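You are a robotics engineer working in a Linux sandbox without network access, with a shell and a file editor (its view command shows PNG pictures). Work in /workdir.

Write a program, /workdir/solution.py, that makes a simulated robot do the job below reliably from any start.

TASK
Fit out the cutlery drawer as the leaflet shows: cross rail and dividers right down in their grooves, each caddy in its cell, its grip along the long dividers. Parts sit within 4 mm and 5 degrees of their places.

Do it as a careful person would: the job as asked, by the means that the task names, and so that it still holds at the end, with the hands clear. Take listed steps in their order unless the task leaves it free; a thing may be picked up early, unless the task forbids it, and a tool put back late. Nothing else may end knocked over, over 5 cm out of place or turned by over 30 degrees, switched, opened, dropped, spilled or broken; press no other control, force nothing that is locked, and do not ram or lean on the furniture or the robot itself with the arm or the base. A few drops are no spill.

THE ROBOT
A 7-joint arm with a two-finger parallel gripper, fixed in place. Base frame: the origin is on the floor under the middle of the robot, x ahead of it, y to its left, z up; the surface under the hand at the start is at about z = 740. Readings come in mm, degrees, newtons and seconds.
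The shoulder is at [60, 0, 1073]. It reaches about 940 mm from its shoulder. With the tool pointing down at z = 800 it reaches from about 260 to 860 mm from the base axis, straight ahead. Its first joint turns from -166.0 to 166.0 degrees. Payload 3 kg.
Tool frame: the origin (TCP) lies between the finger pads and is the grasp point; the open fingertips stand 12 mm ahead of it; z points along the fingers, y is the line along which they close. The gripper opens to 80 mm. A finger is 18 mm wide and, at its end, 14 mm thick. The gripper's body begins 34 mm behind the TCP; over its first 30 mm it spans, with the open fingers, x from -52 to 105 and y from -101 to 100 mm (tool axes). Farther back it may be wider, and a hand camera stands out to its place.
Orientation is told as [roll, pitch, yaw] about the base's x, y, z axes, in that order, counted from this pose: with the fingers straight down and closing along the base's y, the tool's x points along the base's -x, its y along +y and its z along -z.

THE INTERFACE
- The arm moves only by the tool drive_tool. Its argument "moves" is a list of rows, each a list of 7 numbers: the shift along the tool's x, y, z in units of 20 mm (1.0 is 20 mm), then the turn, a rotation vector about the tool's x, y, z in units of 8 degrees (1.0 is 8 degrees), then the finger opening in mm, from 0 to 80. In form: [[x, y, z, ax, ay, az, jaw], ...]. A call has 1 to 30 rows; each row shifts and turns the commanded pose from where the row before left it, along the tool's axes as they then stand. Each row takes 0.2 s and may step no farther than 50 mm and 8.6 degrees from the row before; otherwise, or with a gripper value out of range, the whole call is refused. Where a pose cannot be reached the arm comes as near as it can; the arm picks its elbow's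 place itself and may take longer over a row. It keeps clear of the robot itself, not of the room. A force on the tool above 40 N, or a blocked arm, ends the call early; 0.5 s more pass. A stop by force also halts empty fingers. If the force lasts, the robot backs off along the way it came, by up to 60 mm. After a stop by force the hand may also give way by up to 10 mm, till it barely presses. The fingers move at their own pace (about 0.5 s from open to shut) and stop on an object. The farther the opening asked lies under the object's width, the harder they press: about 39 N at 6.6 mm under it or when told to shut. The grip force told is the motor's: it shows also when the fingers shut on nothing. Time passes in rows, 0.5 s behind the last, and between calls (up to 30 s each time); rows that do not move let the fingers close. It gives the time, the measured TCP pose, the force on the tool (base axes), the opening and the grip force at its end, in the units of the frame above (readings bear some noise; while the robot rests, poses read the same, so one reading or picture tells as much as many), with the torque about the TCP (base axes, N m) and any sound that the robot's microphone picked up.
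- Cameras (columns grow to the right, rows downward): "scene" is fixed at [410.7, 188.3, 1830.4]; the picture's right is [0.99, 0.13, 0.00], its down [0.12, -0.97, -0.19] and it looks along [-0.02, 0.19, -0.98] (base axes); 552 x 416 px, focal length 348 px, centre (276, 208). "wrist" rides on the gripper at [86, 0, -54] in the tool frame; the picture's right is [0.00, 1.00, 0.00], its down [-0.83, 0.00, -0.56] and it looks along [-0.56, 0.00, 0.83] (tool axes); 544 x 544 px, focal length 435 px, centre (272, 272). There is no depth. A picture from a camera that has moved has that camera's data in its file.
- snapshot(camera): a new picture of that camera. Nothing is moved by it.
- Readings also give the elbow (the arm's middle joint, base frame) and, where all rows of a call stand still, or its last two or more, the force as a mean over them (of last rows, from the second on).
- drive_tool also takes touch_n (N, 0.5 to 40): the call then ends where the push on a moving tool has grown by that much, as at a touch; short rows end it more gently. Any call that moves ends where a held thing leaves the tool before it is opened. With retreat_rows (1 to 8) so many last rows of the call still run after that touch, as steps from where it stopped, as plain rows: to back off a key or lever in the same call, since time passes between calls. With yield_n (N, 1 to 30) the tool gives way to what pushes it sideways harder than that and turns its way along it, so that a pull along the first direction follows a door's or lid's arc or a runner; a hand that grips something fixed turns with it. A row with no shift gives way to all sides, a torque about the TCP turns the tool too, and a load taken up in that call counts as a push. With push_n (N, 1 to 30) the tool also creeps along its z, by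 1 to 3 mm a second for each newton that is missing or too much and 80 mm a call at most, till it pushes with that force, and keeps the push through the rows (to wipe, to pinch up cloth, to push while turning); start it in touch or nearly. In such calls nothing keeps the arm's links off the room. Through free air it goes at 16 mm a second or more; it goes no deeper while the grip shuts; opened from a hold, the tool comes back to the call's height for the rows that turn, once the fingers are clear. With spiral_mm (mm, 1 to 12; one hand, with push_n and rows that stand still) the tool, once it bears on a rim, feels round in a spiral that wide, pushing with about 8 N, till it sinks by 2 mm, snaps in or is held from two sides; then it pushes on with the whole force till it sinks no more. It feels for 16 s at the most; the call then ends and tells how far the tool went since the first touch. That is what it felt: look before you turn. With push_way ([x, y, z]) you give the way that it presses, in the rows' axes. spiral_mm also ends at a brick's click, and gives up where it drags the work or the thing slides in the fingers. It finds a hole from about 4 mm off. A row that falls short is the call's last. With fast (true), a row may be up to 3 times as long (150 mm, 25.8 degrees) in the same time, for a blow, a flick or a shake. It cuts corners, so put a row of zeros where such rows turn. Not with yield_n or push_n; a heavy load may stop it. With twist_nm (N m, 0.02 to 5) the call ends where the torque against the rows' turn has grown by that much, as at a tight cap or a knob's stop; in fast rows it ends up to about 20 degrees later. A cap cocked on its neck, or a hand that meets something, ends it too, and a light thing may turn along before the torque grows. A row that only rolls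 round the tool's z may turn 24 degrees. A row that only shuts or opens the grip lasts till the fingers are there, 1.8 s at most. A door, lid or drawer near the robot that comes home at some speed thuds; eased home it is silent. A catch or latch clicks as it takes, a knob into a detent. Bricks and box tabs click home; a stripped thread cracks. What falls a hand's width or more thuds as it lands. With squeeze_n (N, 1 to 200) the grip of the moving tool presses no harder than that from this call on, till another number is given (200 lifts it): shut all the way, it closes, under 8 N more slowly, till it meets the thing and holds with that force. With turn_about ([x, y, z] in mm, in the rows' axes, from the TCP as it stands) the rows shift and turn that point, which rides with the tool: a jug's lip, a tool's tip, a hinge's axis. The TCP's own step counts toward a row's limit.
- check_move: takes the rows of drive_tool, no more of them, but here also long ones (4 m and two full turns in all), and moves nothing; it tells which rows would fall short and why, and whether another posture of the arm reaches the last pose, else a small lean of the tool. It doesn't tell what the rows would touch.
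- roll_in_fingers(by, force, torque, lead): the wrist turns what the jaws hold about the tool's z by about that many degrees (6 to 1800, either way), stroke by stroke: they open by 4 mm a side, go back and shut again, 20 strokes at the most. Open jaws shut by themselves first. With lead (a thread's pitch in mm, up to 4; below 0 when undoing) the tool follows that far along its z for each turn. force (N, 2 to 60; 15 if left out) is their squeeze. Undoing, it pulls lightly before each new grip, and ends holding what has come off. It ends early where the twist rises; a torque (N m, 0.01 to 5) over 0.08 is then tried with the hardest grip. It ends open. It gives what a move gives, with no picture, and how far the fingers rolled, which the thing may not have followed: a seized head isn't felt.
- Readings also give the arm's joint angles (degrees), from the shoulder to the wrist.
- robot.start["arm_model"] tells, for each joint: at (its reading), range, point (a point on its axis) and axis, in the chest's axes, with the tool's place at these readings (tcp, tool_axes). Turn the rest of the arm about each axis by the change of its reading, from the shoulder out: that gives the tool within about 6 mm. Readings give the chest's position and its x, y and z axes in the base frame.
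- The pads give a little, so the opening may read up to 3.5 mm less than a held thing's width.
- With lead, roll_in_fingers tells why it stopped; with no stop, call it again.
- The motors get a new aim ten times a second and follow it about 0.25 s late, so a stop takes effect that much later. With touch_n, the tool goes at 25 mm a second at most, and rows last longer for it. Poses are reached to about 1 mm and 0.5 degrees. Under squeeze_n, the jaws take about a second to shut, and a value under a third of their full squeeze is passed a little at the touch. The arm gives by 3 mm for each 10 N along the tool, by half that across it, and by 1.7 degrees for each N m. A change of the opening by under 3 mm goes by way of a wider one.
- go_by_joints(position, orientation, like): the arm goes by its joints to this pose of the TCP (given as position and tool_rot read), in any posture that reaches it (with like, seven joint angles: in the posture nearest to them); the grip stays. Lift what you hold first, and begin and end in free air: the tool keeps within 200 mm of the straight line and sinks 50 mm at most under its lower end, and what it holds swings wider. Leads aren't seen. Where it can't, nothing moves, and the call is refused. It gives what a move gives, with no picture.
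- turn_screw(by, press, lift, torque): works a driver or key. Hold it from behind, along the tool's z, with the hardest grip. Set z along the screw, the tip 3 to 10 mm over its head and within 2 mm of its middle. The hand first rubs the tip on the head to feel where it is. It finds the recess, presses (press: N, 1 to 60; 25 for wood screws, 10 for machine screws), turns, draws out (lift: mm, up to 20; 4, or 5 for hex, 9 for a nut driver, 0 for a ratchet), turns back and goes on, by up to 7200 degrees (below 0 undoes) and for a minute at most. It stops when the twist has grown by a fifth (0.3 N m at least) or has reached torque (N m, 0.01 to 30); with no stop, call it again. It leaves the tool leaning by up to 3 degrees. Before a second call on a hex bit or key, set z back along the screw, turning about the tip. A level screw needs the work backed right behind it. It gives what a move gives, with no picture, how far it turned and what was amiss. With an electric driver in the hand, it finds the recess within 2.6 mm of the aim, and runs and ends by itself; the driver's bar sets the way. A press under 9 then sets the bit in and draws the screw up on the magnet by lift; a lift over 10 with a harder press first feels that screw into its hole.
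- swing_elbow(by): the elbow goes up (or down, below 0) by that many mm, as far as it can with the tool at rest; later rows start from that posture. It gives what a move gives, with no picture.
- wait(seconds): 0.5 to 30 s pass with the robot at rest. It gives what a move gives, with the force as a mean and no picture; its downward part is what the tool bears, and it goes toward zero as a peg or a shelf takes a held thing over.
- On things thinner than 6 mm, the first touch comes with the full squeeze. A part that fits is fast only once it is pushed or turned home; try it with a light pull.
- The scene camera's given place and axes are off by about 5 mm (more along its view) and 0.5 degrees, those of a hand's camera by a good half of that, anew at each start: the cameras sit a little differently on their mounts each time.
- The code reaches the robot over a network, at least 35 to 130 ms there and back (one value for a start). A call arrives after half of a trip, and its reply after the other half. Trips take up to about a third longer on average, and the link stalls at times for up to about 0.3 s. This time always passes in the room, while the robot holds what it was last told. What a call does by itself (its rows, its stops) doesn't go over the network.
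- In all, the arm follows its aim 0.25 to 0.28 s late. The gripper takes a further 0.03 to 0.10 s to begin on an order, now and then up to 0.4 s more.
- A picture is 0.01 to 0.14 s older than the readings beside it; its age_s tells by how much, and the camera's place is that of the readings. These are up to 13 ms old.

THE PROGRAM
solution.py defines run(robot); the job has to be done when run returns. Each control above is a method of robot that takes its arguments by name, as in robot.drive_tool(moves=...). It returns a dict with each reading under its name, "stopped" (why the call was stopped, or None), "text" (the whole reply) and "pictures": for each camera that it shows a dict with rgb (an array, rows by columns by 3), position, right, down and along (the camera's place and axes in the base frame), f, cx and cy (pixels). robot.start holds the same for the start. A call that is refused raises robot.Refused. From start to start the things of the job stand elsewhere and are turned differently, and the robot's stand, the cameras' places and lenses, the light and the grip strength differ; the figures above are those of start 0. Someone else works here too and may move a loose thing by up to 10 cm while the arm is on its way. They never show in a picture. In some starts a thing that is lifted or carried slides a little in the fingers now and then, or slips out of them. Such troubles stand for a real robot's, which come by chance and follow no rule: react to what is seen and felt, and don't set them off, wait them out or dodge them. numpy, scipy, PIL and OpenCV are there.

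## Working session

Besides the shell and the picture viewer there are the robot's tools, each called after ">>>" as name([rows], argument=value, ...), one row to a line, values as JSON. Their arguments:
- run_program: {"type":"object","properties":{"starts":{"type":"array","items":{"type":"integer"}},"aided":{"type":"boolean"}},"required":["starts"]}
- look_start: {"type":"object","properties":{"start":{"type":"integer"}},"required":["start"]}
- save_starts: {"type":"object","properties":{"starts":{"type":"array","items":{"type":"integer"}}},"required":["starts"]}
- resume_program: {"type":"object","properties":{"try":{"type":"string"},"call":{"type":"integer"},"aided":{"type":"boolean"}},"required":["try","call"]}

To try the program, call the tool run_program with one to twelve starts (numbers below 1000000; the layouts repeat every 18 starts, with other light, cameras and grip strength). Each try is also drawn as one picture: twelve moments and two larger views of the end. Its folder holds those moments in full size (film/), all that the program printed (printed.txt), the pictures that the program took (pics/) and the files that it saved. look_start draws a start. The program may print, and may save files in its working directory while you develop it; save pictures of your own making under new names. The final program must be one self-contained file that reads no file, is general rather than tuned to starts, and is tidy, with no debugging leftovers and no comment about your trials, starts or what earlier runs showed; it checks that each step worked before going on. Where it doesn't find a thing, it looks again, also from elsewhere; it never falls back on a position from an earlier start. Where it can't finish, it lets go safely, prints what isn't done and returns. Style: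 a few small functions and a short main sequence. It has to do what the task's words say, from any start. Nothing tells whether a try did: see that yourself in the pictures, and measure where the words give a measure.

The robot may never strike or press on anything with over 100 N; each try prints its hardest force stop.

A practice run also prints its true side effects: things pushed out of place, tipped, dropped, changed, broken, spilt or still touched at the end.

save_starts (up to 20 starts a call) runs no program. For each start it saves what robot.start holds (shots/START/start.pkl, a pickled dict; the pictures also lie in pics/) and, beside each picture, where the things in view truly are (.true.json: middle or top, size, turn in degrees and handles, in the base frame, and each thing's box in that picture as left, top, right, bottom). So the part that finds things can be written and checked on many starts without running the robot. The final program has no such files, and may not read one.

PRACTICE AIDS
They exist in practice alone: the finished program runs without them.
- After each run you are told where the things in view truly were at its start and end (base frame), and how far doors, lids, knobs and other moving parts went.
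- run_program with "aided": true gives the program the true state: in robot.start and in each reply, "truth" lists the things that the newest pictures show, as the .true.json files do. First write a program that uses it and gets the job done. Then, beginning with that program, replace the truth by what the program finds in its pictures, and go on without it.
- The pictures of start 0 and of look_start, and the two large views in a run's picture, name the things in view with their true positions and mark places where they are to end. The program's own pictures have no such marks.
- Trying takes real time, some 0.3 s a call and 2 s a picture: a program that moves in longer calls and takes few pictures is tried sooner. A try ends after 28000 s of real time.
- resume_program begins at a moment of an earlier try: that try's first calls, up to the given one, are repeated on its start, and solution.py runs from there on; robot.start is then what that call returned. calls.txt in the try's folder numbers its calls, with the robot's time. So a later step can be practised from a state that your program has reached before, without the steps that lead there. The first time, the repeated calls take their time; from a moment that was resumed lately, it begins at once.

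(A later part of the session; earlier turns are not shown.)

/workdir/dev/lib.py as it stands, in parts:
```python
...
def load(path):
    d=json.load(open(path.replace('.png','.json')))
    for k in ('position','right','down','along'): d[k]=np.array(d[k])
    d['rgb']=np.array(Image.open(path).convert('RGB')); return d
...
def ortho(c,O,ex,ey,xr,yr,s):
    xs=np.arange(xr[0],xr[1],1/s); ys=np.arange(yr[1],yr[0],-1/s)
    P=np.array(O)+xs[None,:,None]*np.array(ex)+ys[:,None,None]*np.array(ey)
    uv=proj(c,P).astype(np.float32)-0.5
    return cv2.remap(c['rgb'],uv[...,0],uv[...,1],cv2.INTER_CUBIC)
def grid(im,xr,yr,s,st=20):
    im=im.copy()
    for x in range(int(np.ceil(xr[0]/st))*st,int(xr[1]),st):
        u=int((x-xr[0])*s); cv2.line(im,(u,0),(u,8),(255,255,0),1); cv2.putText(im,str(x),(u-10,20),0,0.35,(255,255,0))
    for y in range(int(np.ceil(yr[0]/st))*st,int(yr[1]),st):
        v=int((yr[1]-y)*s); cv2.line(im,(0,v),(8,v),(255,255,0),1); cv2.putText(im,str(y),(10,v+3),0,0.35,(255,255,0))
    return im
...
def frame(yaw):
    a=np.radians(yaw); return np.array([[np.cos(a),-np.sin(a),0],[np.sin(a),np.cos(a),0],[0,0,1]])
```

```bash
cd /workdir; cat > dev/m4.py <<'E'
import sys; sys.path.insert(0,'dev')
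from lib import *
L=pickle.load(open('runs/005_start4/log.pkl','rb'))
F=frame(-44);O=np.array([299,410,0])
im=ortho(L[0][0],O+[0,0,797],F[:,0],F[:,1],(-160,160),(-180,185),3.2)
im=np.clip(im*1.4,0,255).astype(np.uint8)
Image.fromarray(grid(im,(-160,160),(-180,185),3.2)).save('pics/a.png')
E
python3 dev/m4.py
```

```text
(no output)
```

View /workdir/pics/a.png

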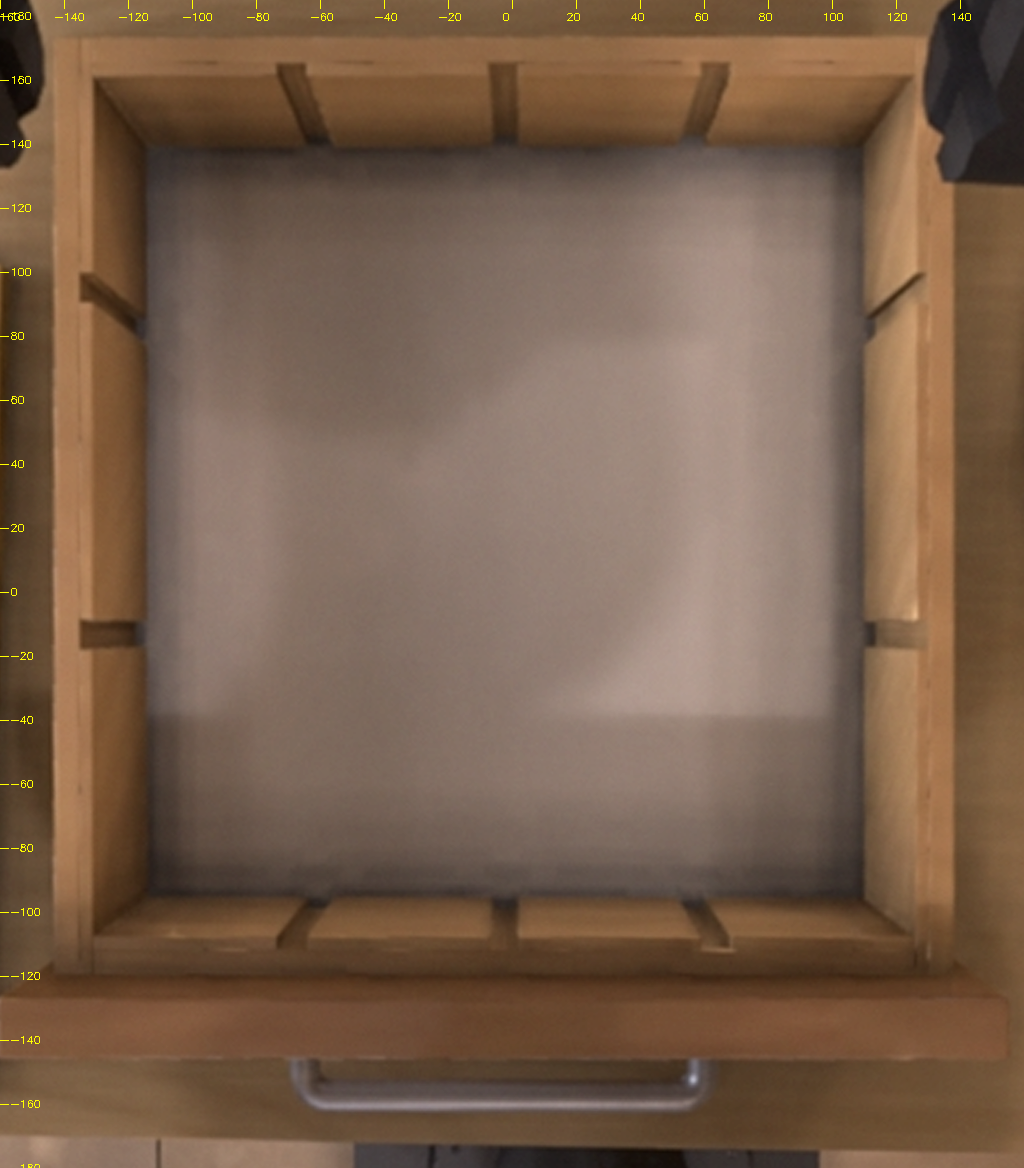

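```bash
cd /workdir; cat > dev/fit0.py <<'E'
"""dev: fit dimensions of box models to pictures"""
import sys; sys.path.insert(0,'dev')
from lib import *
from scipy.spatial.transform import Rotation as Rot
from scipy.optimize import least_squares
np.set_printoptions(suppress=True,linewidth=200,precision=2)
def inside(B,P): return ((P[:,None]>B[None,:,0])&(P[:,None]<B[None,:,1])).all(2).any(1)
def samples(B,step=3.):
    """index form: (box, corner selector, axis, t)"""
    idx=[];
    for b,(lo,hi) in enumerate(B):
        for ax in range(3):
            n=max(1,int((hi[ax]-lo[ax])/step))
            for i in (0,1):
                for j in (0,1):
                    for t in (np.arange(n)+.5)/n:
                        w=np.zeros(3);w[ax]=t;w[(ax+1)%3]=i;w[(ax+2)%3]=j
                        idx.append((b,ax,*w))
    idx=np.array(idx);P,T=pts(B,idx)
    a=np.roll(T,1,1)*.05;b=np.roll(T,2,1)*.05
    n=sum(inside(B,P+i*a+j*b).astype(int) for i in(-1,1) for j in(-1,1))
    return idx[(n==1)|(n==3)]
def pts(B,idx):
    b=idx[:,0].astype(int);w=idx[:,2:]
    return B[b,0]*(1-w)+B[b,1]*w,np.eye(3)[idx[:,1].astype(int)]
def hidden(B,P,eye):
    d=eye-P;d/=np.linalg.norm(d,axis=1)[:,None];d[np.abs(d)<1e-9]=1e-9
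    t0=(B[None,:,0]-P[:,None])/d[:,None];t1=(B[None,:,1]-P[:,None])/d[:,None]
    return (np.minimum(np.maximum(t0,t1).min(2),1e9)-np.maximum(np.minimum(t0,t1).max(2),0)>.3).any(1)
def prep(c):
    g=cv2.GaussianBlur(np.sqrt(c['rgb'].astype(np.float32)+4),(0,0),.7);c['g']=g
    c['A']=np.array([c['right'],c['down'],c['along']]).T
    u,s,vt=np.linalg.svd(c['A']);c['A']=u@vt
def pj(c,m,P):
    q=((P-c['position'])@c['A']-m[:3])@Rot.from_rotvec(np.radians(m[3:6])).as_matrix()
    x=q[:,:2]/q[:,2:]
    if len(m)>6: x=x*(1+m[6]/100+m[7]/100*(x**2).sum(1)[:,None])
    return x*c['f']+[c['cx'],c['cy']]
def measure(c,uv,t,R):
    n=np.stack([-t[:,1],t[:,0]],1);s=np.arange(-R-1,R+1.01,.5);a=np.array([-1.5,0,1.5])
    X=(uv[:,None,None]+s[None,:,None,None]*n[:,None,None]+a[None,None,:,None]*t[:,None,None]-.5).astype(np.float32)
    pr=cv2.remap(c['g'],X[...,0].reshape(len(uv),-1),X[...,1].reshape(len(uv),-1),cv2.INTER_CUBIC).reshape(len(uv),len(s),3,3).mean(2)
    g=np.linalg.norm(pr[:,2:]-pr[:,:-2],axis=2);s=s[1:-1]
    pk=(g[:,1:-1]>=g[:,2:])&(g[:,1:-1]>g[:,:-2])
    k=(g[:,1:-1]*pk*np.exp(-.5*(s[1:-1]/(R*.7))**2)).argmax(1)+1;r=np.arange(len(uv))
    l,m,h=g[r,k-1],g[r,k],g[r,k+1]
    off=s[k]+.25*(h-l)/np.maximum(2*m-l-h,1e-6)
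    w=np.clip(m/.5,0,1)*pk[r,k-1]*(m>.12)
    return uv+off[:,None]*n*(w>0)[:,None],n,w
def free(c,uv):
    u,v=uv.T
    return (u>6)&(u<538)&(v>6)&(v<538)&~((v>392)&(np.abs(u-272)>135))
def pose(x): return Rot.from_euler('xyz',[x[4],x[5],x[3]] if len(x)>4 else [0,0,x[3]],degrees=True).as_matrix(),x[:3]
def fit(views,things,dims,free_dims,m,free_m,Rs=(6,4,3,2,2),draw=None,keep=None):
    """things: list of (builder, pose vec)"""
    dims=dict(dims);X=[np.array(t[1],float) for t in things];m=np.array(m,float)
    IDX=[samples(t[0](dims)) for t in things]
    if keep: IDX=[i[keep(*pts(t[0](dims),i))] for i,t in zip(IDX,things)]
    for R in Rs:
        obs=[]
        for vi,c in enumerate(views):
            for k,t in enumerate(things):
                B=t[0](dims);P,T=pts(B,IDX[k]);Rm,p=pose(X[k]);W=P@Rm.T+p
                uv=pj(c,m,W);ok=free(c,uv)&((W-c['position'])@c['along']>20)
                for k2,t2 in enumerate(things):
                    R2,p2=pose(X[k2]);ok&=~hidden(t2[0](dims),(W-p2)@R2,(c['position']-p2)@R2)
                tt=pj(c,m,W+T@Rm.T)-uv;L=np.linalg.norm(tt,axis=1);ok&=L>.3
                if ok.sum()<3: continue
                q,n,w=measure(c,uv[ok],(tt/L[:,None])[ok],R)
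                obs.append((vi,k,IDX[k][ok],q,n,w))
        def unpack(x):
            d=dict(dims);i=0;Y=[]
            for y in X: Y.append(x[i:i+len(y)]);i+=len(y)
            for f in free_dims: d[f]=x[i];i+=1
            mm=m.copy();mm[free_m]=x[i:];return Y,d,mm
        def res(x,split=False):
            Y,d,mm=unpack(x);Bs=[t[0](d) for t in things];out=[]
            for vi,k,idx,q,n,w in obs:
                Rm,p=pose(Y[k]);out.append((((pj(views[vi],mm,pts(Bs[k],idx)[0]@Rm.T+p)-q)*n).sum(1))*w)
            return out if split else np.concatenate(out+[(x-x0)*.02])
        x0=np.concatenate(X+[[dims[f] for f in free_dims],m[free_m]])
        r=least_squares(res,x0,loss='cauchy',f_scale=R/5,max_nfev=25)
        X,dims,m=unpack(r.x)
    rr=res(r.x,True);print('med res',np.median(np.abs(np.concatenate([a[o[5]>.9] for a,o in zip(rr,obs)]))),'cost',r.cost)
    if draw is not None:
        ims=[]
        for vi in draw:
            im=cv2.resize(np.clip(views[vi]['rgb']*1.4,0,255).astype(np.uint8),None,fx=2,fy=2,interpolation=cv2.INTER_CUBIC)
            for o,a in zip(obs,rr):
                if o[0]!=vi: continue
                Rm,p=pose(X[o[1]]);uv=pj(views[vi],m,pts(things[o[1]][0](dims),o[2])[0]@Rm.T+p)
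                for (u,v),e,w in zip(uv,a,o[5]): cv2.circle(im,(int(u*2-.5+.5),int(v*2)),1,(0,0,255) if w==0 else (0,255,0) if abs(e)<.5*w else (255,0,0),-1)
            ims.append(im)
        Image.fromarray(np.hstack(ims)).save('pics/a.png')
    return X,dims,m
def bx(*a): return np.array(a,float).reshape(-1,3,2).transpose(0,2,1)
def drawer(d):
    a,b,g,w,H,f,gw=d['a'],d['b'],d['g'],d['w'],d['H'],d['floor'],d['gw']/2
    A,Bb=a+g+w,b+g+w;L=[(-A,A,-Bb,Bb,0,f)]
    for s in(-1,1):
        L+=[(*sorted((s*(a+g),s*A)),-Bb,Bb,0,H),(-A,A,*sorted((s*(b+g),s*Bb)),0,H)]
        e=[-a-g,-d['p']-gw,-d['p']+gw,-gw,gw,d['p']-gw,d['p']+gw,a+g]
        L+=[(e[i],e[i+1],*sorted((s*b,s*(b+g+1))),0,H) for i in range(0,8,2)]
        e=[-b-g,d['ys']-gw,d['ys']+gw,d['yr']-gw,d['yr']+gw,b+g]
        L+=[(*sorted((s*a,s*(a+g+1))),e[i],e[i+1],0,H) for i in range(0,6,2)]
    L+=[(-d['fw'],d['fw'],-Bb-d['ft'],-Bb,0,d['fh'])]
    return bx(*L)
DD=dict(a=128,b=134,g=4,w=8,H=56,floor=6,gw=9,p=66,ys=-39.5,yr=69,fw=148,ft=18,fh=85)
if __name__=='__main__':
    L=pickle.load(open('runs/005_start4/log.pkl','rb'))
    V=[l[0] for l in L[:10]+[L[14]]]
    for c in V: prep(c)
    O=np.array([299,410,740])+frame(-44)@[-1,25,0]
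    keep=lambda P,T:P[:,2]>3
    X,d,m=fit(V,[(drawer,[*O,-44])],DD,[],np.zeros(8),[0,1,2,3,4,5],Rs=(8,6,4,3),keep=keep)
    print(X,m)
    fd=[k for k in DD if k!='H']
    X,d,m=fit(V,[(drawer,X[0])],DD,fd,m,[0,1,2,3,4,5],Rs=(4,3,2,2),draw=[1],keep=keep)
    print(X,m,{k:round(float(v),2) for k,v in d.items()})
    X2,d2,m2=fit(V,[(drawer,X[0])],d,fd,m,list(range(8)),Rs=(2,2),keep=keep)
    print(X2,m2,{k:round(float(v),2) for k,v in d2.items()})
    # camera from tool reading
    A0=np.array([[0,1,0],[-.8275,0,-.5615],[-.5615,0,.8275]]).T
    for c,p,R in L: c['position']=p+R@[86.4,-.2,-54.4];c['A']=R@A0
    X2,d2,m2=fit(V,[(drawer,X[0])],d,fd,m,list(range(6)),Rs=(3,2,2),keep=keep)
    print(X2,m2,{k:round(float(v),2) for k,v in d2.items()})
E
time python3 dev/fit0.py
```

```text
med res 0.2949123903172058 cost 1156.2616447665753
[array([316.95, 427.53, 745.8 , -43.91])] [-3.68 -1.5  -3.26 -0.04  0.01 -0.11  0.    0.  ]
med res 0.24532385461039402 cost 576.4083469054482
[array([317.04, 427.56, 745.81, -43.96])] [-3.8  -1.5  -3.85 -0.04  0.02 -0.05  0.    0.  ] {'a': 128.38, 'b': 134.28, 'g': 3.74, 'w': 8.15, 'H': 56.0, 'floor': 6.0, 'gw': 9.03, 'p': 66.04, 'ys': -40.01, 'yr': 68.17, 'fw': 146.97, 'ft': 17.78, 'fh': 79.23}
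med res 0.24079324172750977 cost 569.7646395734787
[array([317.06, 427.59, 746.04, -43.95])] [-3.81 -1.45 -3.53 -0.03  0.03 -0.07 -0.28 -0.67] {'a': 128.7, 'b': 134.63, 'g': 3.73, 'w': 8.21, 'H': 56.0, 'floor': 6.0, 'gw': 9.06, 'p': 66.23, 'ys': -40.13, 'yr': 68.32, 'fw': 147.4, 'ft': 17.78, 'fh': 79.41}
med res 0.2395078936053851 cost 559.542160893134
[array([316.31, 428.33, 745.37, -44.28])] [-2.73 -1.65 -3.79 -0.11 -0.1   0.21  0.    0.  ] {'a': 128.56, 'b': 134.46, 'g': 3.76, 'w': 8.09, 'H': 56.0, 'floor': 6.0, 'gw': 9.04, 'p': 66.13, 'ys': -40.09, 'yr': 68.24, 'fw': 147.13, 'ft': 17.8, 'fh': 79.24}
real	0m18.550s
user	0m26.688s
sys	0m0.410s
```

View /workdir/pics/a.png

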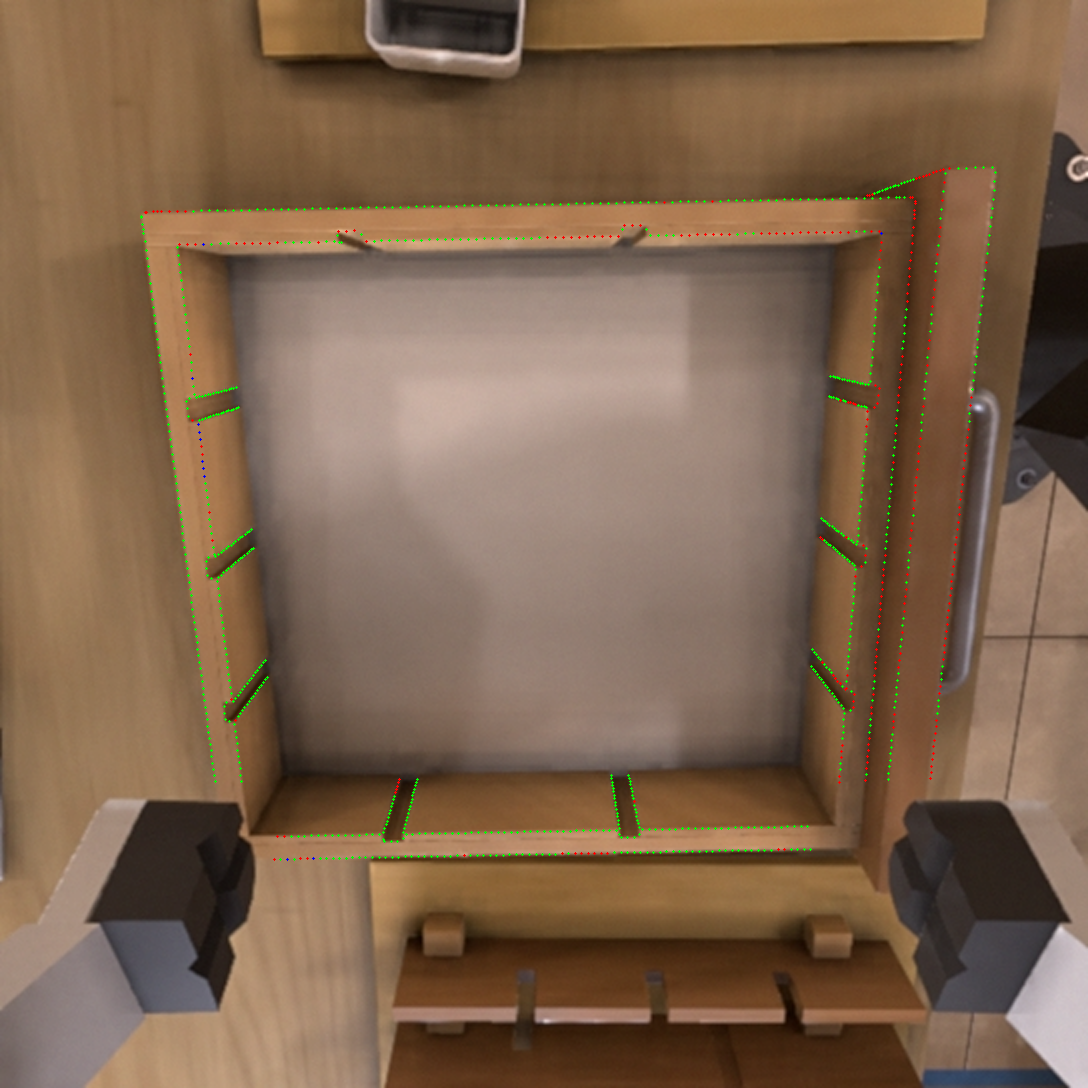

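```bash
cd /workdir; cat > dev/fit1.py <<'E'
from fit0 import *
L=pickle.load(open('runs/005_start4/log.pkl','rb'))
m=np.array([-3.8,-1.5,-3.85,-.04,.02,-.05])
P='runs/004_start4/pics/%03d_wrist.png'
V5=[l[0] for l in L]; V4={k:load(P%k) for k in (3,14,17,28,21,24,31,35,38)}
for c in V5+list(V4.values()): prep(c)
def drawer2(d):
    B=drawer(d)
    B[1:-1,0,2]=d['floor']
    return B
def long_(d):
    l,t,h=d['L']/2,d['t']/2,d['h'];n,nw,s,sw,sd=d['n'],d['nw']/2,d['s'],d['sw']/2,d['sd']
    return bx((-l,s-sw,-t,t,0,h),(s-sw,s+sw,-t+sd,t-sd,0,h),(s+sw,n-nw,-t,t,0,h),(n-nw,n+nw,-t,t,d['nh'],h),(n+nw,l,-t,t,0,h))
def rail(d):
    l,t,h,w,p=d['Lr']/2,d['t']/2,d['h'],d['rw']/2,d['rp']
    e=[-l,-p-w,-p+w,-w,w,p-w,p+w,l]
    return bx(*[(e[i],e[i+1],-t,t,0,h if i%2==0 else d['rh']) for i in range(7)])
def short(d): return bx((-d['Ls']/2,d['Ls']/2,-d['t']/2,d['t']/2,0,d['h']))
if __name__=='__main__':
    DD=dict(a=128,b=134,g=4,w=8,H=62,floor=11,gw=9,p=66,ys=-40,yr=68,fw=147,ft=18,fh=85)
    keep=lambda P,T:P[:,2]>3
    X,d,_=fit(V5[:10],[(drawer2,[317.04,427.56,740,-43.96])],DD,['floor','H','fh','a','b'],m,[],Rs=(4,3,2,2),keep=keep)
    print(X,{k:round(float(v),2) for k,v in d.items()})
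    D=dict(L=275,t=8,h=50,n=68,nw=9,s=-40,sw=9,sd=2,nh=25,Lr=263,rw=9,rp=66,rh=25,Ls=61)
    th=[(rail,[109,551,749,44])]+[(long_,[*p,749,44]) for p in((74,586),(39,622),(4,658))]
    V=V5[10:14]+[V4[21],V4[24],V4[28],V5[1]]
    keep=lambda P,T:P[:,2]>17
    X,d,_=fit(V,th,D,['L','t','n','nw','s','sw','sd','nh','Lr','rw','rp','rh'],m,[],Rs=(4,3,2,2,2),keep=keep,draw=[5])
    print(X,{k:round(float(v),2) for k,v in d.items()})
    X,d,_=fit([V4[31],V4[35]],[(short,[425,121,749,46]),(short,[483,66,749,46])],D,['Ls','t'],m,[],Rs=(4,3,2,2,2),keep=keep)
    print(X,d['Ls'],d['t'])
E
cd /workdir; PYTHONPATH=dev python3 dev/fit1.py; python3 - <<'E'
from PIL import Image
import numpy as np,pickle
L=pickle.load(open('/workdir/runs/005_start4/log.pkl','rb'))
ims=[np.array(Image.open('/workdir/runs/004_start4/pics/038_wrist.png').convert('RGB'))]+[L[i][0]['rgb'] for i in (15,16,18,19,20)]
M=np.vstack([np.hstack(ims[:3]),np.hstack(ims[3:])])
Image.fromarray(np.clip(M*1.4,0,255).astype(np.uint8)).resize((1306,870)).save('/workdir/pics/b.png')
E
```

```text
Traceback (most recent call last):
  File "/workdir/dev/fit1.py", line 1, in <module>
    from fit0 import *
  File "/workdir/dev/fit0.py", line 3, in <module>
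    from lib import *
  File "/workdir/dev/lib.py", line 1, in <module>
    import numpy as np, json, cv2, glob, pickle
ModuleNotFoundError: No module named 'cv2'
```

View /workdir/pics/b.png

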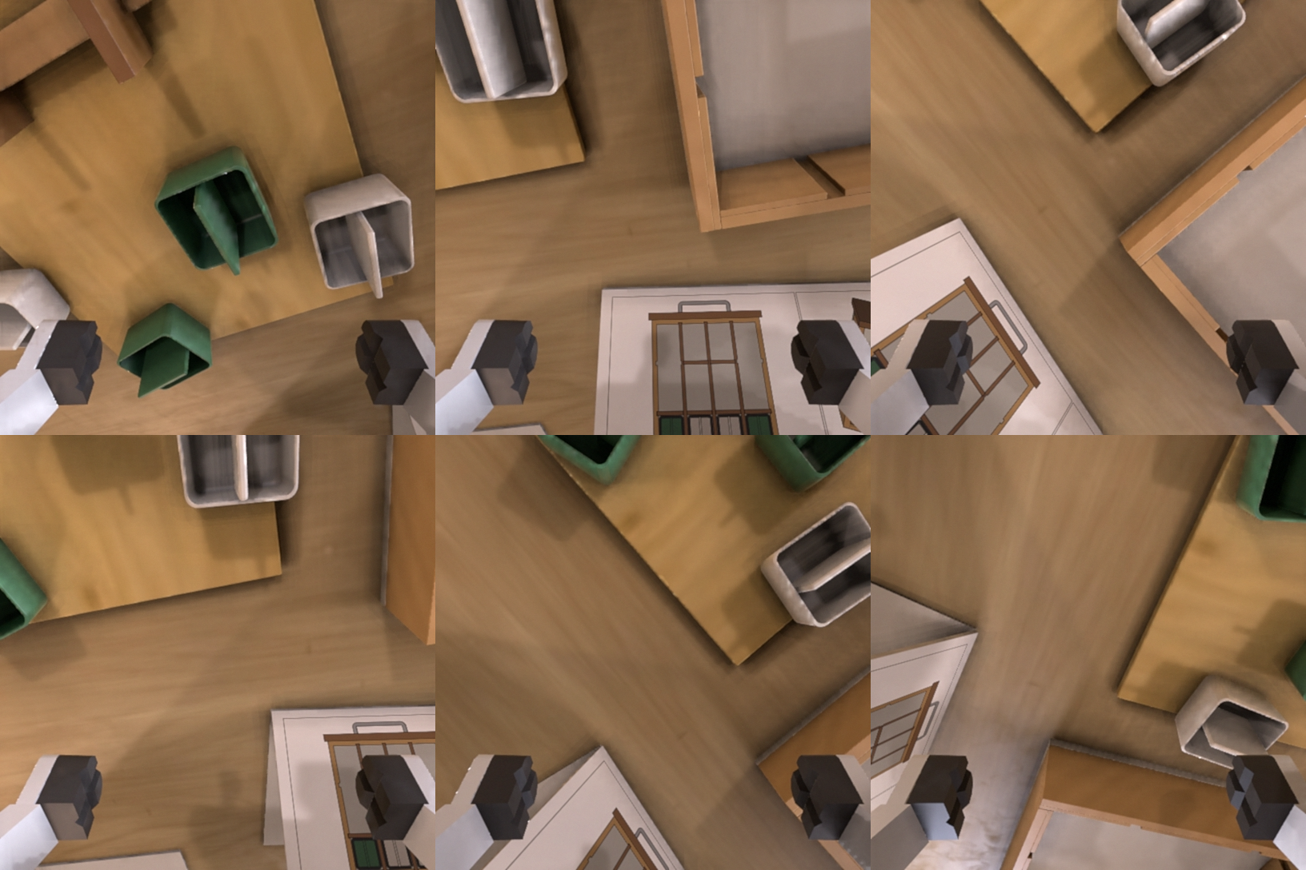

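```bash
cd /workdir; python3 dev/fit1.py; python3 -c "
from PIL import Image
Image.open('pics/a.png').resize((900,900)).save('pics/a.png')"
```

```text
med res 0.2675823293968066 cost 708.0528235589577
[array([317.06, 427.56, 740.14, -43.97])] {'a': 128.29, 'b': 134.22, 'g': 4.0, 'w': 8.0, 'H': 61.7, 'floor': 8.27, 'gw': 9.0, 'p': 66.0, 'ys': -40.0, 'yr': 68.0, 'fw': 147.0, 'ft': 18.0, 'fh': 84.42}
med res 0.2523377544037948 cost 232.68783481626042
[array([109.65, 550.  , 749.06,  44.39]), array([ 74.55, 585.69, 748.77,  44.38]), array([ 39.51, 621.51, 748.78,  44.43]), array([  4.49, 657.4 , 748.24,  44.41])] {'L': 274.01, 't': 8.23, 'h': 50.0, 'n': 68.36, 'nw': 9.85, 's': -39.86, 'sw': 9.28, 'sd': 1.95, 'nh': 25.63, 'Lr': 261.87, 'rw': 9.02, 'rp': 65.84, 'rh': 24.76, 'Ls': 61.0}
med res 0.21898875807087834 cost 13.663299571977657
[array([425.39, 120.2 , 748.7 ,  46.11]), array([483.81,  64.98, 748.47,  46.34])] 59.782853274940074 8.383312072572496
```

View /workdir/pics/a.png

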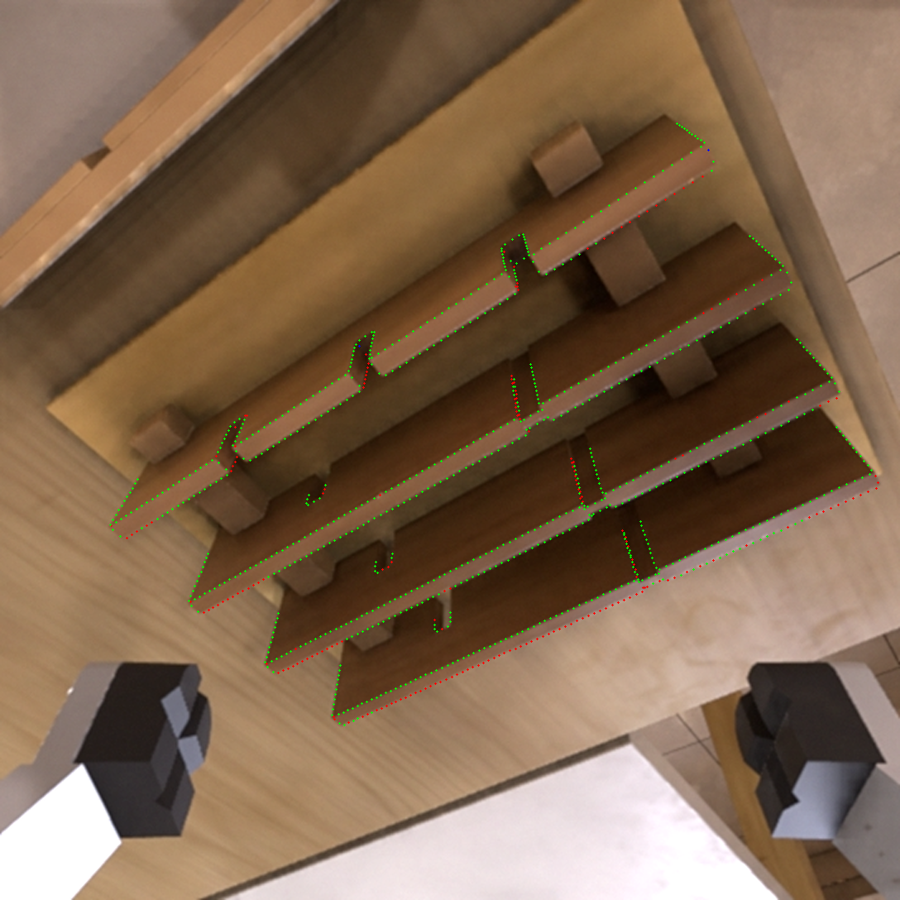

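```bash
cd /workdir; cat > dev/fit2.py <<'E'
from fit1 import *
def caddy(d):
    l,w,H,t,pl,pt,ph=d['l']/2,d['w']/2,d['H'],d['t'],d['pl']/2,d['pt']/2,d['ph']
    return bx((-l,l,-w,-w+t,0,H),(-l,l,w-t,w,0,H),(-l,-l+t,-w,w,0,H),(l-t,l,-w,w,0,H),(-l,l,-w,w,0,2),(-pl,pl,-pt,pt,2,ph))
D=dict(l=59,w=55,H=36,t=2,pl=54,pt=4,ph=52)
keep=lambda P,T:~((np.abs(P[:,0])>22)&(np.abs(P[:,1])>20))&(P[:,2]>15)
th=[(caddy,[511.5,205.3,749,45]),(caddy,[497.5,293.3,749,40])]
V=[V4[38],V4[31],V4[35],V5[15],V5[16],V5[18],V5[19],V5[20]]
X,d,_=fit(V,th,D,['H','ph','pl'],m,[],Rs=(8,6,4,3),keep=keep)
X,d,_=fit(V,[(caddy,x) for x in X],d,['l','w','H','t','pl','pt'],m,[],Rs=(3,2,2,2),keep=keep,draw=[0,3])
print(X,{k:round(float(v),2) for k,v in d.items()})
im=Image.open('pics/a.png');M=Image.new('RGB',(1500,600));M.paste(im.crop((360,330,1060,800)).resize((894,600)),(0,0));M.paste(im.crop((1088,0,1488,400)).resize((600,600)),(900,0));M.save('pics/a.png')
E
python3 dev/fit2.py
```

```text
med res 0.3917788145765553 cost 202.3243773641092
med res 0.2912793821681208 cost 72.98307823522266
[array([511.17, 204.88, 760.81,  45.13]), array([497.39, 293.  , 760.77,  39.91])] {'l': 59.5, 'w': 55.18, 'H': 22.57, 't': 2.03, 'pl': 51.41, 'pt': 3.91, 'ph': 40.31}
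```

View /workdir/pics/a.png

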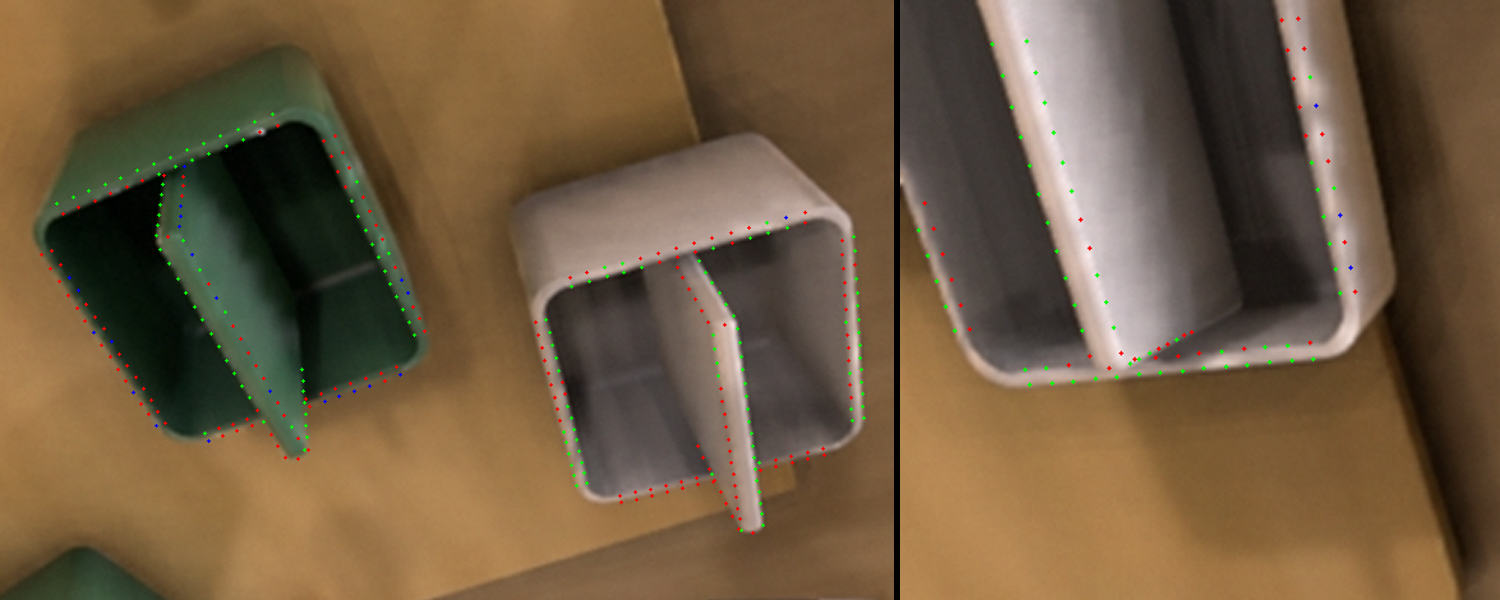

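```bash
mkdir -p /workdir/src; cd /workdir; cat > src/a_vision.py <<'E'
"""Fit out the cutlery drawer: cross rail, long dividers, short dividers, caddies.

Every thing is a set of boxes whose edges are matched against the pictures.
Poses are 4x4 matrices in the base frame; units are mm, degrees and newtons.
"""
import itertools

import cv2
import numpy as np
from scipy import fft
from scipy.spatial.transform import Rotation


# ---------------------------------------------------------------- poses

def pose(xyz=(0, 0, 0), yaw=0, pitch=0, roll=0):
    T = np.eye(4)
    T[:3, :3] = Rotation.from_euler("xyz", [roll, pitch, yaw], degrees=True).as_matrix()
    T[:3, 3] = xyz
    return T


def motion(v):
    """The pose(s) given by a shift and a rotation vector, six numbers each."""
    v = np.asarray(v, float)
    T = np.tile(np.eye(4), v.shape[:-1] + (1, 1))
    T[..., :3, :3] = Rotation.from_rotvec(v[..., 3:], degrees=True).as_matrix()
    T[..., :3, 3] = v[..., :3]
    return T


def offset(A, B):
    """The shift and rotation vector that take pose A to pose B, in A's axes."""
    T = inv(A) @ B
    return np.r_[T[:3, 3], Rotation.from_matrix(T[:3, :3]).as_rotvec(degrees=True)]


def apply(T, points):
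    return points @ np.swapaxes(T[..., :3, :3], -1, -2) + T[..., None, :3, 3]


def heading(T):
    return np.degrees(np.arctan2(T[1, 0], T[0, 0]))


def raised(T, dz):
    return pose((0, 0, dz)) @ T


inv = np.linalg.inv
norm = np.linalg.norm
HALF_TURN = pose(yaw=180)


# ---------------------------------------------------------------- shapes

class Shape:
    """Boxes (x0, x1, y0, y1, z0, z1), and points along the edges of their union."""

    def __init__(self, name, boxes, levels=(), ignore=None):
        self.name, self.levels = name, levels
        self.boxes = np.sort(np.array(boxes, float).reshape(-1, 3, 2)).transpose(0, 2, 1)
        self.low, self.high = self.boxes[:, 0].min(0), self.boxes[:, 1].max(0)
        samples = []
        for (lo, hi), axis, i, j in itertools.product(self.boxes, range(3), (0, 1), (0, 1)):
            count = max(3, int((hi - lo)[axis] / 3))
            for t in (np.arange(count) + 0.5) / count:
                samples.append([lo + (hi - lo) * np.roll([t, i, j], axis), np.eye(3)[axis]])
        points, along = np.array(samples).transpose(1, 0, 2)
        filled = sum(self.contains(points + i * np.roll(along, 1, 1) + j * np.roll(along, 2, 1))
                     for i in (-0.05, 0.05) for j in (-0.05, 0.05))
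        keep = (filled % 2 == 1) & ~(ignore(*points.T) if ignore else np.False_)
        self.points, self.along = points[keep], along[keep]

    def contains(self, points):
        p = points[:, None]
        return ((p > self.boxes[:, 0]) & (p < self.boxes[:, 1])).all(2).any(1)

    def hides(self, points, eye):
        """Which points are hidden from the eye by this shape, all in the shape's frame."""
        ray = (eye - points) / norm(eye - points, axis=1)[:, None] + 1e-9
        t = (self.boxes[None] - points[:, None, None]) / ray[:, None, None]
        return (t.max(2).min(2) - t.min(2).max(2).clip(0) > 0.3).any(1)


PITCH, RAIL_Y, SHORT_Y, CELL_Y = 66, 68, -40, 103     # the drawer's grid; its front is at -y
FLOOR, RIM, PANEL, BOARD = 8.5, 61.8, 84.5, 9         # heights over the table


def spans(end, gaps):
    """The stretches of -end..end that are left between 9 mm gaps."""
    return np.r_[-end, np.add.outer(gaps, [-4.5, 4.5]).ravel(), end].reshape(-1, 2)


def drawer_boxes():
    boxes = [(-140, 140, -146, 146, 0, FLOOR), (-147, 147, -164, -146, 0, PANEL)]
    for s in (-1, 1):
        boxes += [(132 * s, 140 * s, -146, 146, FLOOR, RIM), (-140, 140, 138 * s, 146 * s, FLOOR, RIM)]
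        boxes += [(*x, 134.2 * s, 139 * s, FLOOR, RIM) for x in spans(132, [-PITCH, 0, PITCH])]
        boxes += [(128.2 * s, 133 * s, *y, FLOOR, RIM) for y in spans(138, [SHORT_Y, RAIL_Y])]
    return boxes


# A part's x runs along its length (a caddy's: along its grip); its origin is the middle of its foot.
DRAWER = Shape("drawer", drawer_boxes(), (RIM, PANEL, FLOOR), lambda x, y, z: z < 3)
RAIL = Shape("cross rail", [(-131.2, 131.2, -4, 4, 0, 24.7)]
             + [(*x, -4, 4, 24.7, 50) for x in spans(131.2, [-PITCH, 0, PITCH])], (50,),
             lambda x, y, z: z < 17)
LONG = Shape("long divider", [(-137.2, 137.2, -2, 2, 25.5, 50), (-137.2, SHORT_Y - 4.5, -4, 4, 0, 50),
                              (SHORT_Y - 4.5, SHORT_Y + 4.5, -2, 2, 0, 50),
                              (SHORT_Y + 4.5, RAIL_Y - 4.7, -4, 4, 0, 50),
                              (RAIL_Y - 4.7, RAIL_Y + 4.7, -4, 4, 25.5, 50),
                              (RAIL_Y + 4.7, 137.2, -4, 4, 0, 50)], (50,), lambda x, y, z: z < 17)
SHORT = Shape("short divider", [(-30.2, 30.2, -4, 4, 0, 50)], (50,), lambda x, y, z: z < 17)
CADDY = Shape("caddy", [(-29.5, 29.5, -27.5, 27.5, 0, 2), (-26, 26, -2, 2, 2, 52)]
              + [(-29.5, 29.5, 25.5 * s, 27.5 * s, 0, 34) for s in (-1, 1)]
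              + [(27.5 * s, 29.5 * s, -27.5, 27.5, 0, 34) for s in (-1, 1)], (34, 52),
              lambda x, y, z: (z < 20) | (abs(x) > 23) & (abs(y) > 21))


class Thing:
    def __init__(self, shape, T, colour=None):
        self.shape, self.T, self.colour = shape, T, colour


# ---------------------------------------------------------------- pictures

def edge_field(image):
    """Edge strength (0 to 1) with the doubled angle of the edge's normal, as complex numbers."""
    gx, gy = (cv2.Sobel(image, cv2.CV_32F, *d, scale=1 / 8) for d in ((1, 0), (0, 1)))
    field = ((gx + 1j * gy) ** 2).sum(2)
    return field / (abs(field) + 0.15 ** 2)


def blurred(field, sigma):
    return cv2.GaussianBlur(field.real.copy(), (0, 0), sigma) + 1j * cv2.GaussianBlur(field.imag.copy(), (0, 0), sigma)


def sample(image, uv):
    uv = (uv - 0.5).astype(np.float32)
    return cv2.remap(image, uv[..., 0], uv[..., 1], cv2.INTER_CUBIC, borderMode=cv2.BORDER_REPLICATE)


class View:
    """A picture, its camera, the camera's error on its mount, and what rides in front of it."""

    def __init__(self, picture, mount=np.eye(4), riders=()):
        self.rgb = np.asarray(picture["rgb"], np.float32)
        self.image = cv2.GaussianBlur(np.sqrt(self.rgb * (100 / self.rgb.mean()) + 4), (0, 0), 0.7)
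        self.f, self.centre = picture["f"], np.array([picture["cx"], picture["cy"]])
        self.stated = pose(picture["position"])
        self.stated[:3, :3] = Rotation.from_matrix(
            np.array([picture["right"], picture["down"], picture["along"]]).T).as_matrix()
        self.T, self.riders = self.stated @ mount, list(riders)
        self.field = edge_field(self.image)

    def project(self, points, camera=None):
        p = apply(inv(self.T if camera is None else camera), points)
        return p[..., :2] / p[..., 2:].clip(1) * self.f + self.centre

    def sees(self, points, things=()):
        uv = self.project(points)
        seen = ((uv > 5) & (uv < np.array(self.rgb.shape[1::-1]) - 5)).all(1)
        for thing in [*self.riders, *things]:
            local = apply(inv(thing.T), np.vstack([points[seen], self.T[:3, 3]]))
            seen[seen] = ~thing.shape.hides(local[:-1], local[-1])
        return seen

    def edges_of(self, thing, others=()):
        """The thing's edge points that are in plain view, and a second point 1 mm along each edge."""
        a, b = thing.shape.points, thing.shape.points + thing.shape.along
        length = norm(self.project(apply(thing.T, b)) - self.project(apply(thing.T, a)), axis=1)
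        scale = self.f / norm(apply(thing.T, a) - self.T[:3, 3], axis=1)
        seen = self.sees(apply(thing.T, a), [thing, *others]) & (length > 0.25 * scale)
        return a[seen], b[seen]

    def trace(self, thing, others, reach):
        """Seeks the picture's edges within reach pixels of the thing's: points, pixels, normals, weights."""
        a, b = self.edges_of(thing, others)
        if not len(a):
            return a, np.zeros((0, 2)), np.zeros((0, 2)), np.zeros(0)
        uv = self.project(apply(thing.T, a))
        along = self.project(apply(thing.T, b)) - uv
        along /= norm(along, axis=1)[:, None]
        normal = along[:, ::-1] * [-1, 1]
        steps = np.arange(-reach - 1, reach + 1.1, 0.5)
        line = uv[:, None] + steps[:, None] * normal[:, None]
        profile = sum(sample(self.image, line + k * along[:, None]) for k in (-1.5, 0, 1.5)) / 3
        slope = norm(profile[:, 2:] - profile[:, :-2], axis=2)
        before, here, after, steps = slope[:, :-2], slope[:, 1:-1], slope[:, 2:], steps[2:-2]
        peaks = here * (here > before) * (here >= after) * (here > 0.12)
        best = np.arange(len(a)), (peaks * np.exp(-(steps / reach) ** 2)).argmax(1)
        shift = steps[best[1]] + ((after - before) / (8 * here - 4 * before - 4 * after).clip(1e-6))[best].clip(-1, 1)
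        return a, uv + shift[:, None] * normal, normal, (peaks[best] / 0.5).clip(0, 1)


# ---------------------------------------------------------------- matching

def scan(views, shape, foot, centre, radius, cell=1.5, count=6):
    """The likeliest level poses of a shape that stands at height foot within radius of centre."""
    size = fft.next_fast_len(int(2 * (radius + norm(shape.high[:2])) / cell))
    axis = (np.arange(size) - size // 2) * cell
    xy = np.stack(np.meshgrid(axis, axis), -1)
    layers = []
    for level in shape.levels:
        plane = np.dstack([xy + centre[:2], np.full((size, size), foot + level)])
        field, shown = 0, 0
        for view in views:
            seen = view.sees(plane[::4, ::4].reshape(-1, 3)).reshape(plane[::4, ::4].shape[:2])
            seen = seen.repeat(4, 0).repeat(4, 1)[:size, :size]
            field, shown = field + seen * edge_field(sample(view.image, view.project(plane))), shown + seen
        on_level = (abs(shape.points[:, 2] - level) < 0.1) & (shape.along[:, 2] == 0)
        layers.append((fft.fft2((field / shown.clip(1)).astype(np.complex64)),
                       shape.points[on_level, :2] @ [1, 1j], shape.along[on_level, :2] @ [1j, -1]))
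    best, best_yaw = np.zeros((size, size)), np.zeros((size, size))
    for yaw in np.arange(0, 360 if shape is DRAWER else 180, min(5, np.degrees(1.5 * cell / shape.high[0]))):
        turn, spectrum = np.exp(1j * np.radians(yaw)), 0
        for field, points, normals in layers:
            template, at = np.zeros((size, size), np.complex64), np.round(points * turn / cell)
            np.add.at(template, (at.imag.astype(int), at.real.astype(int)), (normals * turn) ** 2)
            spectrum = spectrum + field * fft.fft2(template).conj()
        score = fft.ifft2(spectrum).real
        best_yaw[score > best] = yaw
        best = np.maximum(best, score)
    peak = (best == cv2.dilate(best, np.ones((7, 7)))) & (best > 0) & (norm(xy, axis=2) < radius)
    order = np.argsort(-best[peak])[:count]
    return [pose((*(p + centre[:2]), foot), yaw) for p, yaw in zip(xy[peak][order], best_yaw[peak][order])]


def wander(views, thing, spread, others=(), blurs=(4, 3, 2, 1.5, 1, 1)):
    """Random search for a better pose, within about spread (mm, degrees) of the thing's."""
    rng, spread = np.random.default_rng(0), np.array(spread, float)
    pivot = pose((0, 0, thing.shape.levels[0]))
    for blur in blurs:
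        steps = rng.normal(size=(500, 6)) * spread
        steps[0] = 0
        poses, score = thing.T @ pivot @ motion(steps) @ inv(pivot), np.zeros(len(steps))
        for view in views:
            a, b = view.edges_of(thing, others)
            a, b = a[::len(a) // 150 + 1], b[::len(a) // 150 + 1]
            uv = view.project(apply(poses, a))
            along = (view.project(apply(poses, b)) - uv) @ [1, 1j]
            u, v = (uv.astype(int).clip(0, np.array(view.rgb.shape[1::-1]) - 1)).transpose(2, 0, 1)
            score -= (blurred(view.field, blur)[v, u] * np.exp(-2j * np.angle(along))).real.sum(1)
        order = np.argsort(-score)
        thing.T, spread = poses[order[0]], 0.4 * spread + 0.4 * steps[order[:15]].std(0)


def fit(views, thing, spread, others=(), reaches=(4, 3, 2, 2), mount_spread=None):
    """Least-squares fit of the thing's pose, and with mount_spread also of the camera's mount.

    Returns the share of the thing's visible edges that the pictures bear out.
    """
    start = thing.T
    spread = np.r_[spread, mount_spread or [1e-6] * 6]
    free = np.flatnonzero(spread > 1e-5)
    for reach in reaches:
        traces = [view.trace(thing, others, reach) for view in views]
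        weight = np.concatenate([trace[3] for trace in traces])
        if len(weight) < 12:
            return 0

        def misses(x):
            T, shift = thing.T @ motion(x[:6]), motion(x[6:])
            return np.concatenate([((view.project(apply(T, points), view.T @ shift) - uv) * normal).sum(1)
                                   for view, (points, uv, normal, _) in zip(views, traces)])

        x, miss = np.zeros(12), misses(np.zeros(12))
        J = np.array([(misses(0.01 * np.eye(12)[k]) - miss) / 0.01 for k in free]).T
        drift = np.r_[offset(start, thing.T), offset(views[0].stated, views[0].T)][free]
        for _ in range(6):
            w = weight / (1 + ((miss + J @ x[free]) / (reach / 4)) ** 2)
            x[free] = -np.linalg.solve(J.T * w @ J + np.diag(spread[free] ** -2.0),
                                       J.T * w @ miss + drift / spread[free] ** 2)
        thing.T = thing.T @ motion(x[:6])
        for view in views:
            view.T = view.T @ motion(x[6:])
    return np.mean((abs(miss + J @ x[free]) < 0.9) * np.sqrt(weight))
E
cat > dev/t_scene.py <<'E'
import sys,time,pickle,json,glob; sys.path.insert(0,'src')
from a_vision import *
np.set_printoptions(suppress=True,linewidth=200,precision=1)
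for s in sorted(int(p.split('/')[1]) for p in glob.glob('shots/*')):
    d=pickle.load(open(f'shots/{s}/start.pkl','rb'));t0=time.time()
    tr=[t for t in json.load(open(f'shots/{s}/pics/000_scene.true.json'))['things'] if 'box' in t['name']]
    v=View(d['pictures']['scene'])
    Ts=scan([v],DRAWER,740,np.array([60,0,0.]),900,cell=4,count=4)
    Tt=pose((*tr[0]['centre'][:2],740),tr[0]['yaw'])@pose((0,25,0)) if tr else np.eye(4)
    out=[]
    for T in Ts:
        th=Thing(DRAWER,T);q=fit([v],th,[5,5,3,.01,.01,2],reaches=(2,2))
        out.append((offset(Tt,th.T)[[0,1,5]],round(q,2)))
    print(s,round(time.time()-t0,1),*[f'{a} {b}' for a,b in out])
E
python3 dev/t_scene.py
```

```text
0 5.4 [  -3.3   -1.4 -180. ] 0.6399999856948853 [ -2.9  37.3 179.9] 0.49000000953674316 [-15.9  60.4  84.5] 0.41999998688697815 [299.3 -63.2  -1.8] 0.38999998569488525
1 5.2 [10.3  7.3 -0.7] 0.8399999737739563 [ 497.1 -415.   176.4] 0.3199999928474426 [363.7 -85.7  -9. ] 0.47999998927116394 [109.    6.  169.8] 0.3100000023841858
2 4.8 [ 1.8 -1.4  0.1] 0.800000011920929 [-30.7   7.   90.6] 0.5400000214576721 [ 259.6   26.2 -170.7] 0.5299999713897705 [ 274.9   38.5 -175.2] 0.47999998927116394
3 5.1 [ -1.3 -11.1   0.4] 0.8899999856948853 [ 18.9 -42.6 -89.8] 0.5099999904632568 [302.9 -93.9  -1.2] 0.4300000071525574 [ 674.4 -450.7  178. ] 0.46000000834465027
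4 5.3 [4.8 4.7 0.6] 0.8500000238418579 [-278.3  -53.3   -1.1] 0.5400000214576721 [-42.6 382.3  -8.8] 0.550000011920929 [-299.   -66.5  178.9] 0.5400000214576721
5 4.7 [ 4.4 -2.   0.4] 0.8999999761581421 [-309.5  -73.3   -3. ] 0.46000000834465027 [-285.2  -73.9   -2.7] 0.5099999904632568 [-23.5 -64.3 -92.9] 0.44999998807907104
6 6.0 [-2.9  4.3  0.2] 0.800000011920929 [-284.4   27.7    2.7] 0.550000011920929 [-269.6   35.9   -2.2] 0.49000000953674316 [-40.2 359.6  -5.2] 0.5199999809265137
7 5.6 [ -13.4    0.4 -179.4] 0.75 [ 299.5 -106.5   -1.8] 0.4399999976158142 [-265.1  -76.6   10.2] 0.47999998927116394 [-289.7  -96.7 -177. ] 0.44999998807907104
8 5.4 [ 3.8 -7.8 -0.1] 0.8600000143051147 [ 48.6 -41.4 -91. ] 0.5400000214576721 [-233.5  -24.9   -2.5] 0.5 [116.8 287.4   0.3] 0.44999998807907104
9 5.4 [   1.7    5.1 -179.6] 0.6399999856948853 [  15.8  -20.2 -179.8] 0.4300000071525574 [ 628.1 -458.   174.9] 0.46000000834465027 [ 894.  -481.4  175.2] 0.47999998927116394
10 4.9 [-2.7 -1.3  0.6] 0.8299999833106995 [290.3 -36.6  -1.1] 0.4399999976158142 [-286.4   19.8   -3.9] 0.3700000047683716 [323.5 -38.1  -0.8] 0.44999998807907104
11 4.1 [-3. -1. -0.] 0.8799999952316284 [-286.6  -12.2   -4.2] 0.5199999809265137 [-466.5 -369.2   87.9] 0.2800000011920929 [-476.4 -610.2   87.9] 0.33000001311302185
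12 5.0 [   1.8    4.3 -179.8] 0.6899999976158142 [-248.3  -47.     3.1] 0.5400000214576721 [-36.1 334.3  -3.9] 0.4699999988079071 [ 368.7 -383.3 -178.6] 0.49000000953674316
13 4.5 [3.6 3.4 0.1] 0.8500000238418579 [-14.8 -22.3  -0.1] 0.5600000023841858 [  3.8 -23.4   0. ] 0.6299999952316284 [-264.7  -25.3    0.3] 0.5099999904632568
14 4.9 [ -11.2   -8.6 -179.8] 0.6399999856948853 [-355.5 -422.8   90.7] 0.4099999964237213 [-271.5  -33.8    4.5] 0.46000000834465027 [-248.9  -28.     1.3] 0.5
15 4.4 [-3.4  8.7 -0.3] 0.8399999737739563 [326.1 -79.9   6.5] 0.46000000834465027 [280.7 -89.7   6.7] 0.3799999952316284 [-232.9  -76.9    1.8] 0.47999998927116394
16 4.5 [ -2.8  -8.6 180. ] 0.6600000262260437 [-285.6   10.6   -7.2] 0.4699999988079071 [ 597.3 -444.7  175.9] 0.3700000047683716 [ 336.5 -423.6  175.7] 0.38999998569488525
17 4.8 [ 5.9 -2.5  0.1] 0.9100000262260437 [-262.9  -42.7    0.4] 0.5199999809265137 [-289.3 -415.6 -177.1] 0.3100000023841858 [-400.7  -46.7    1.4] 0.5
```

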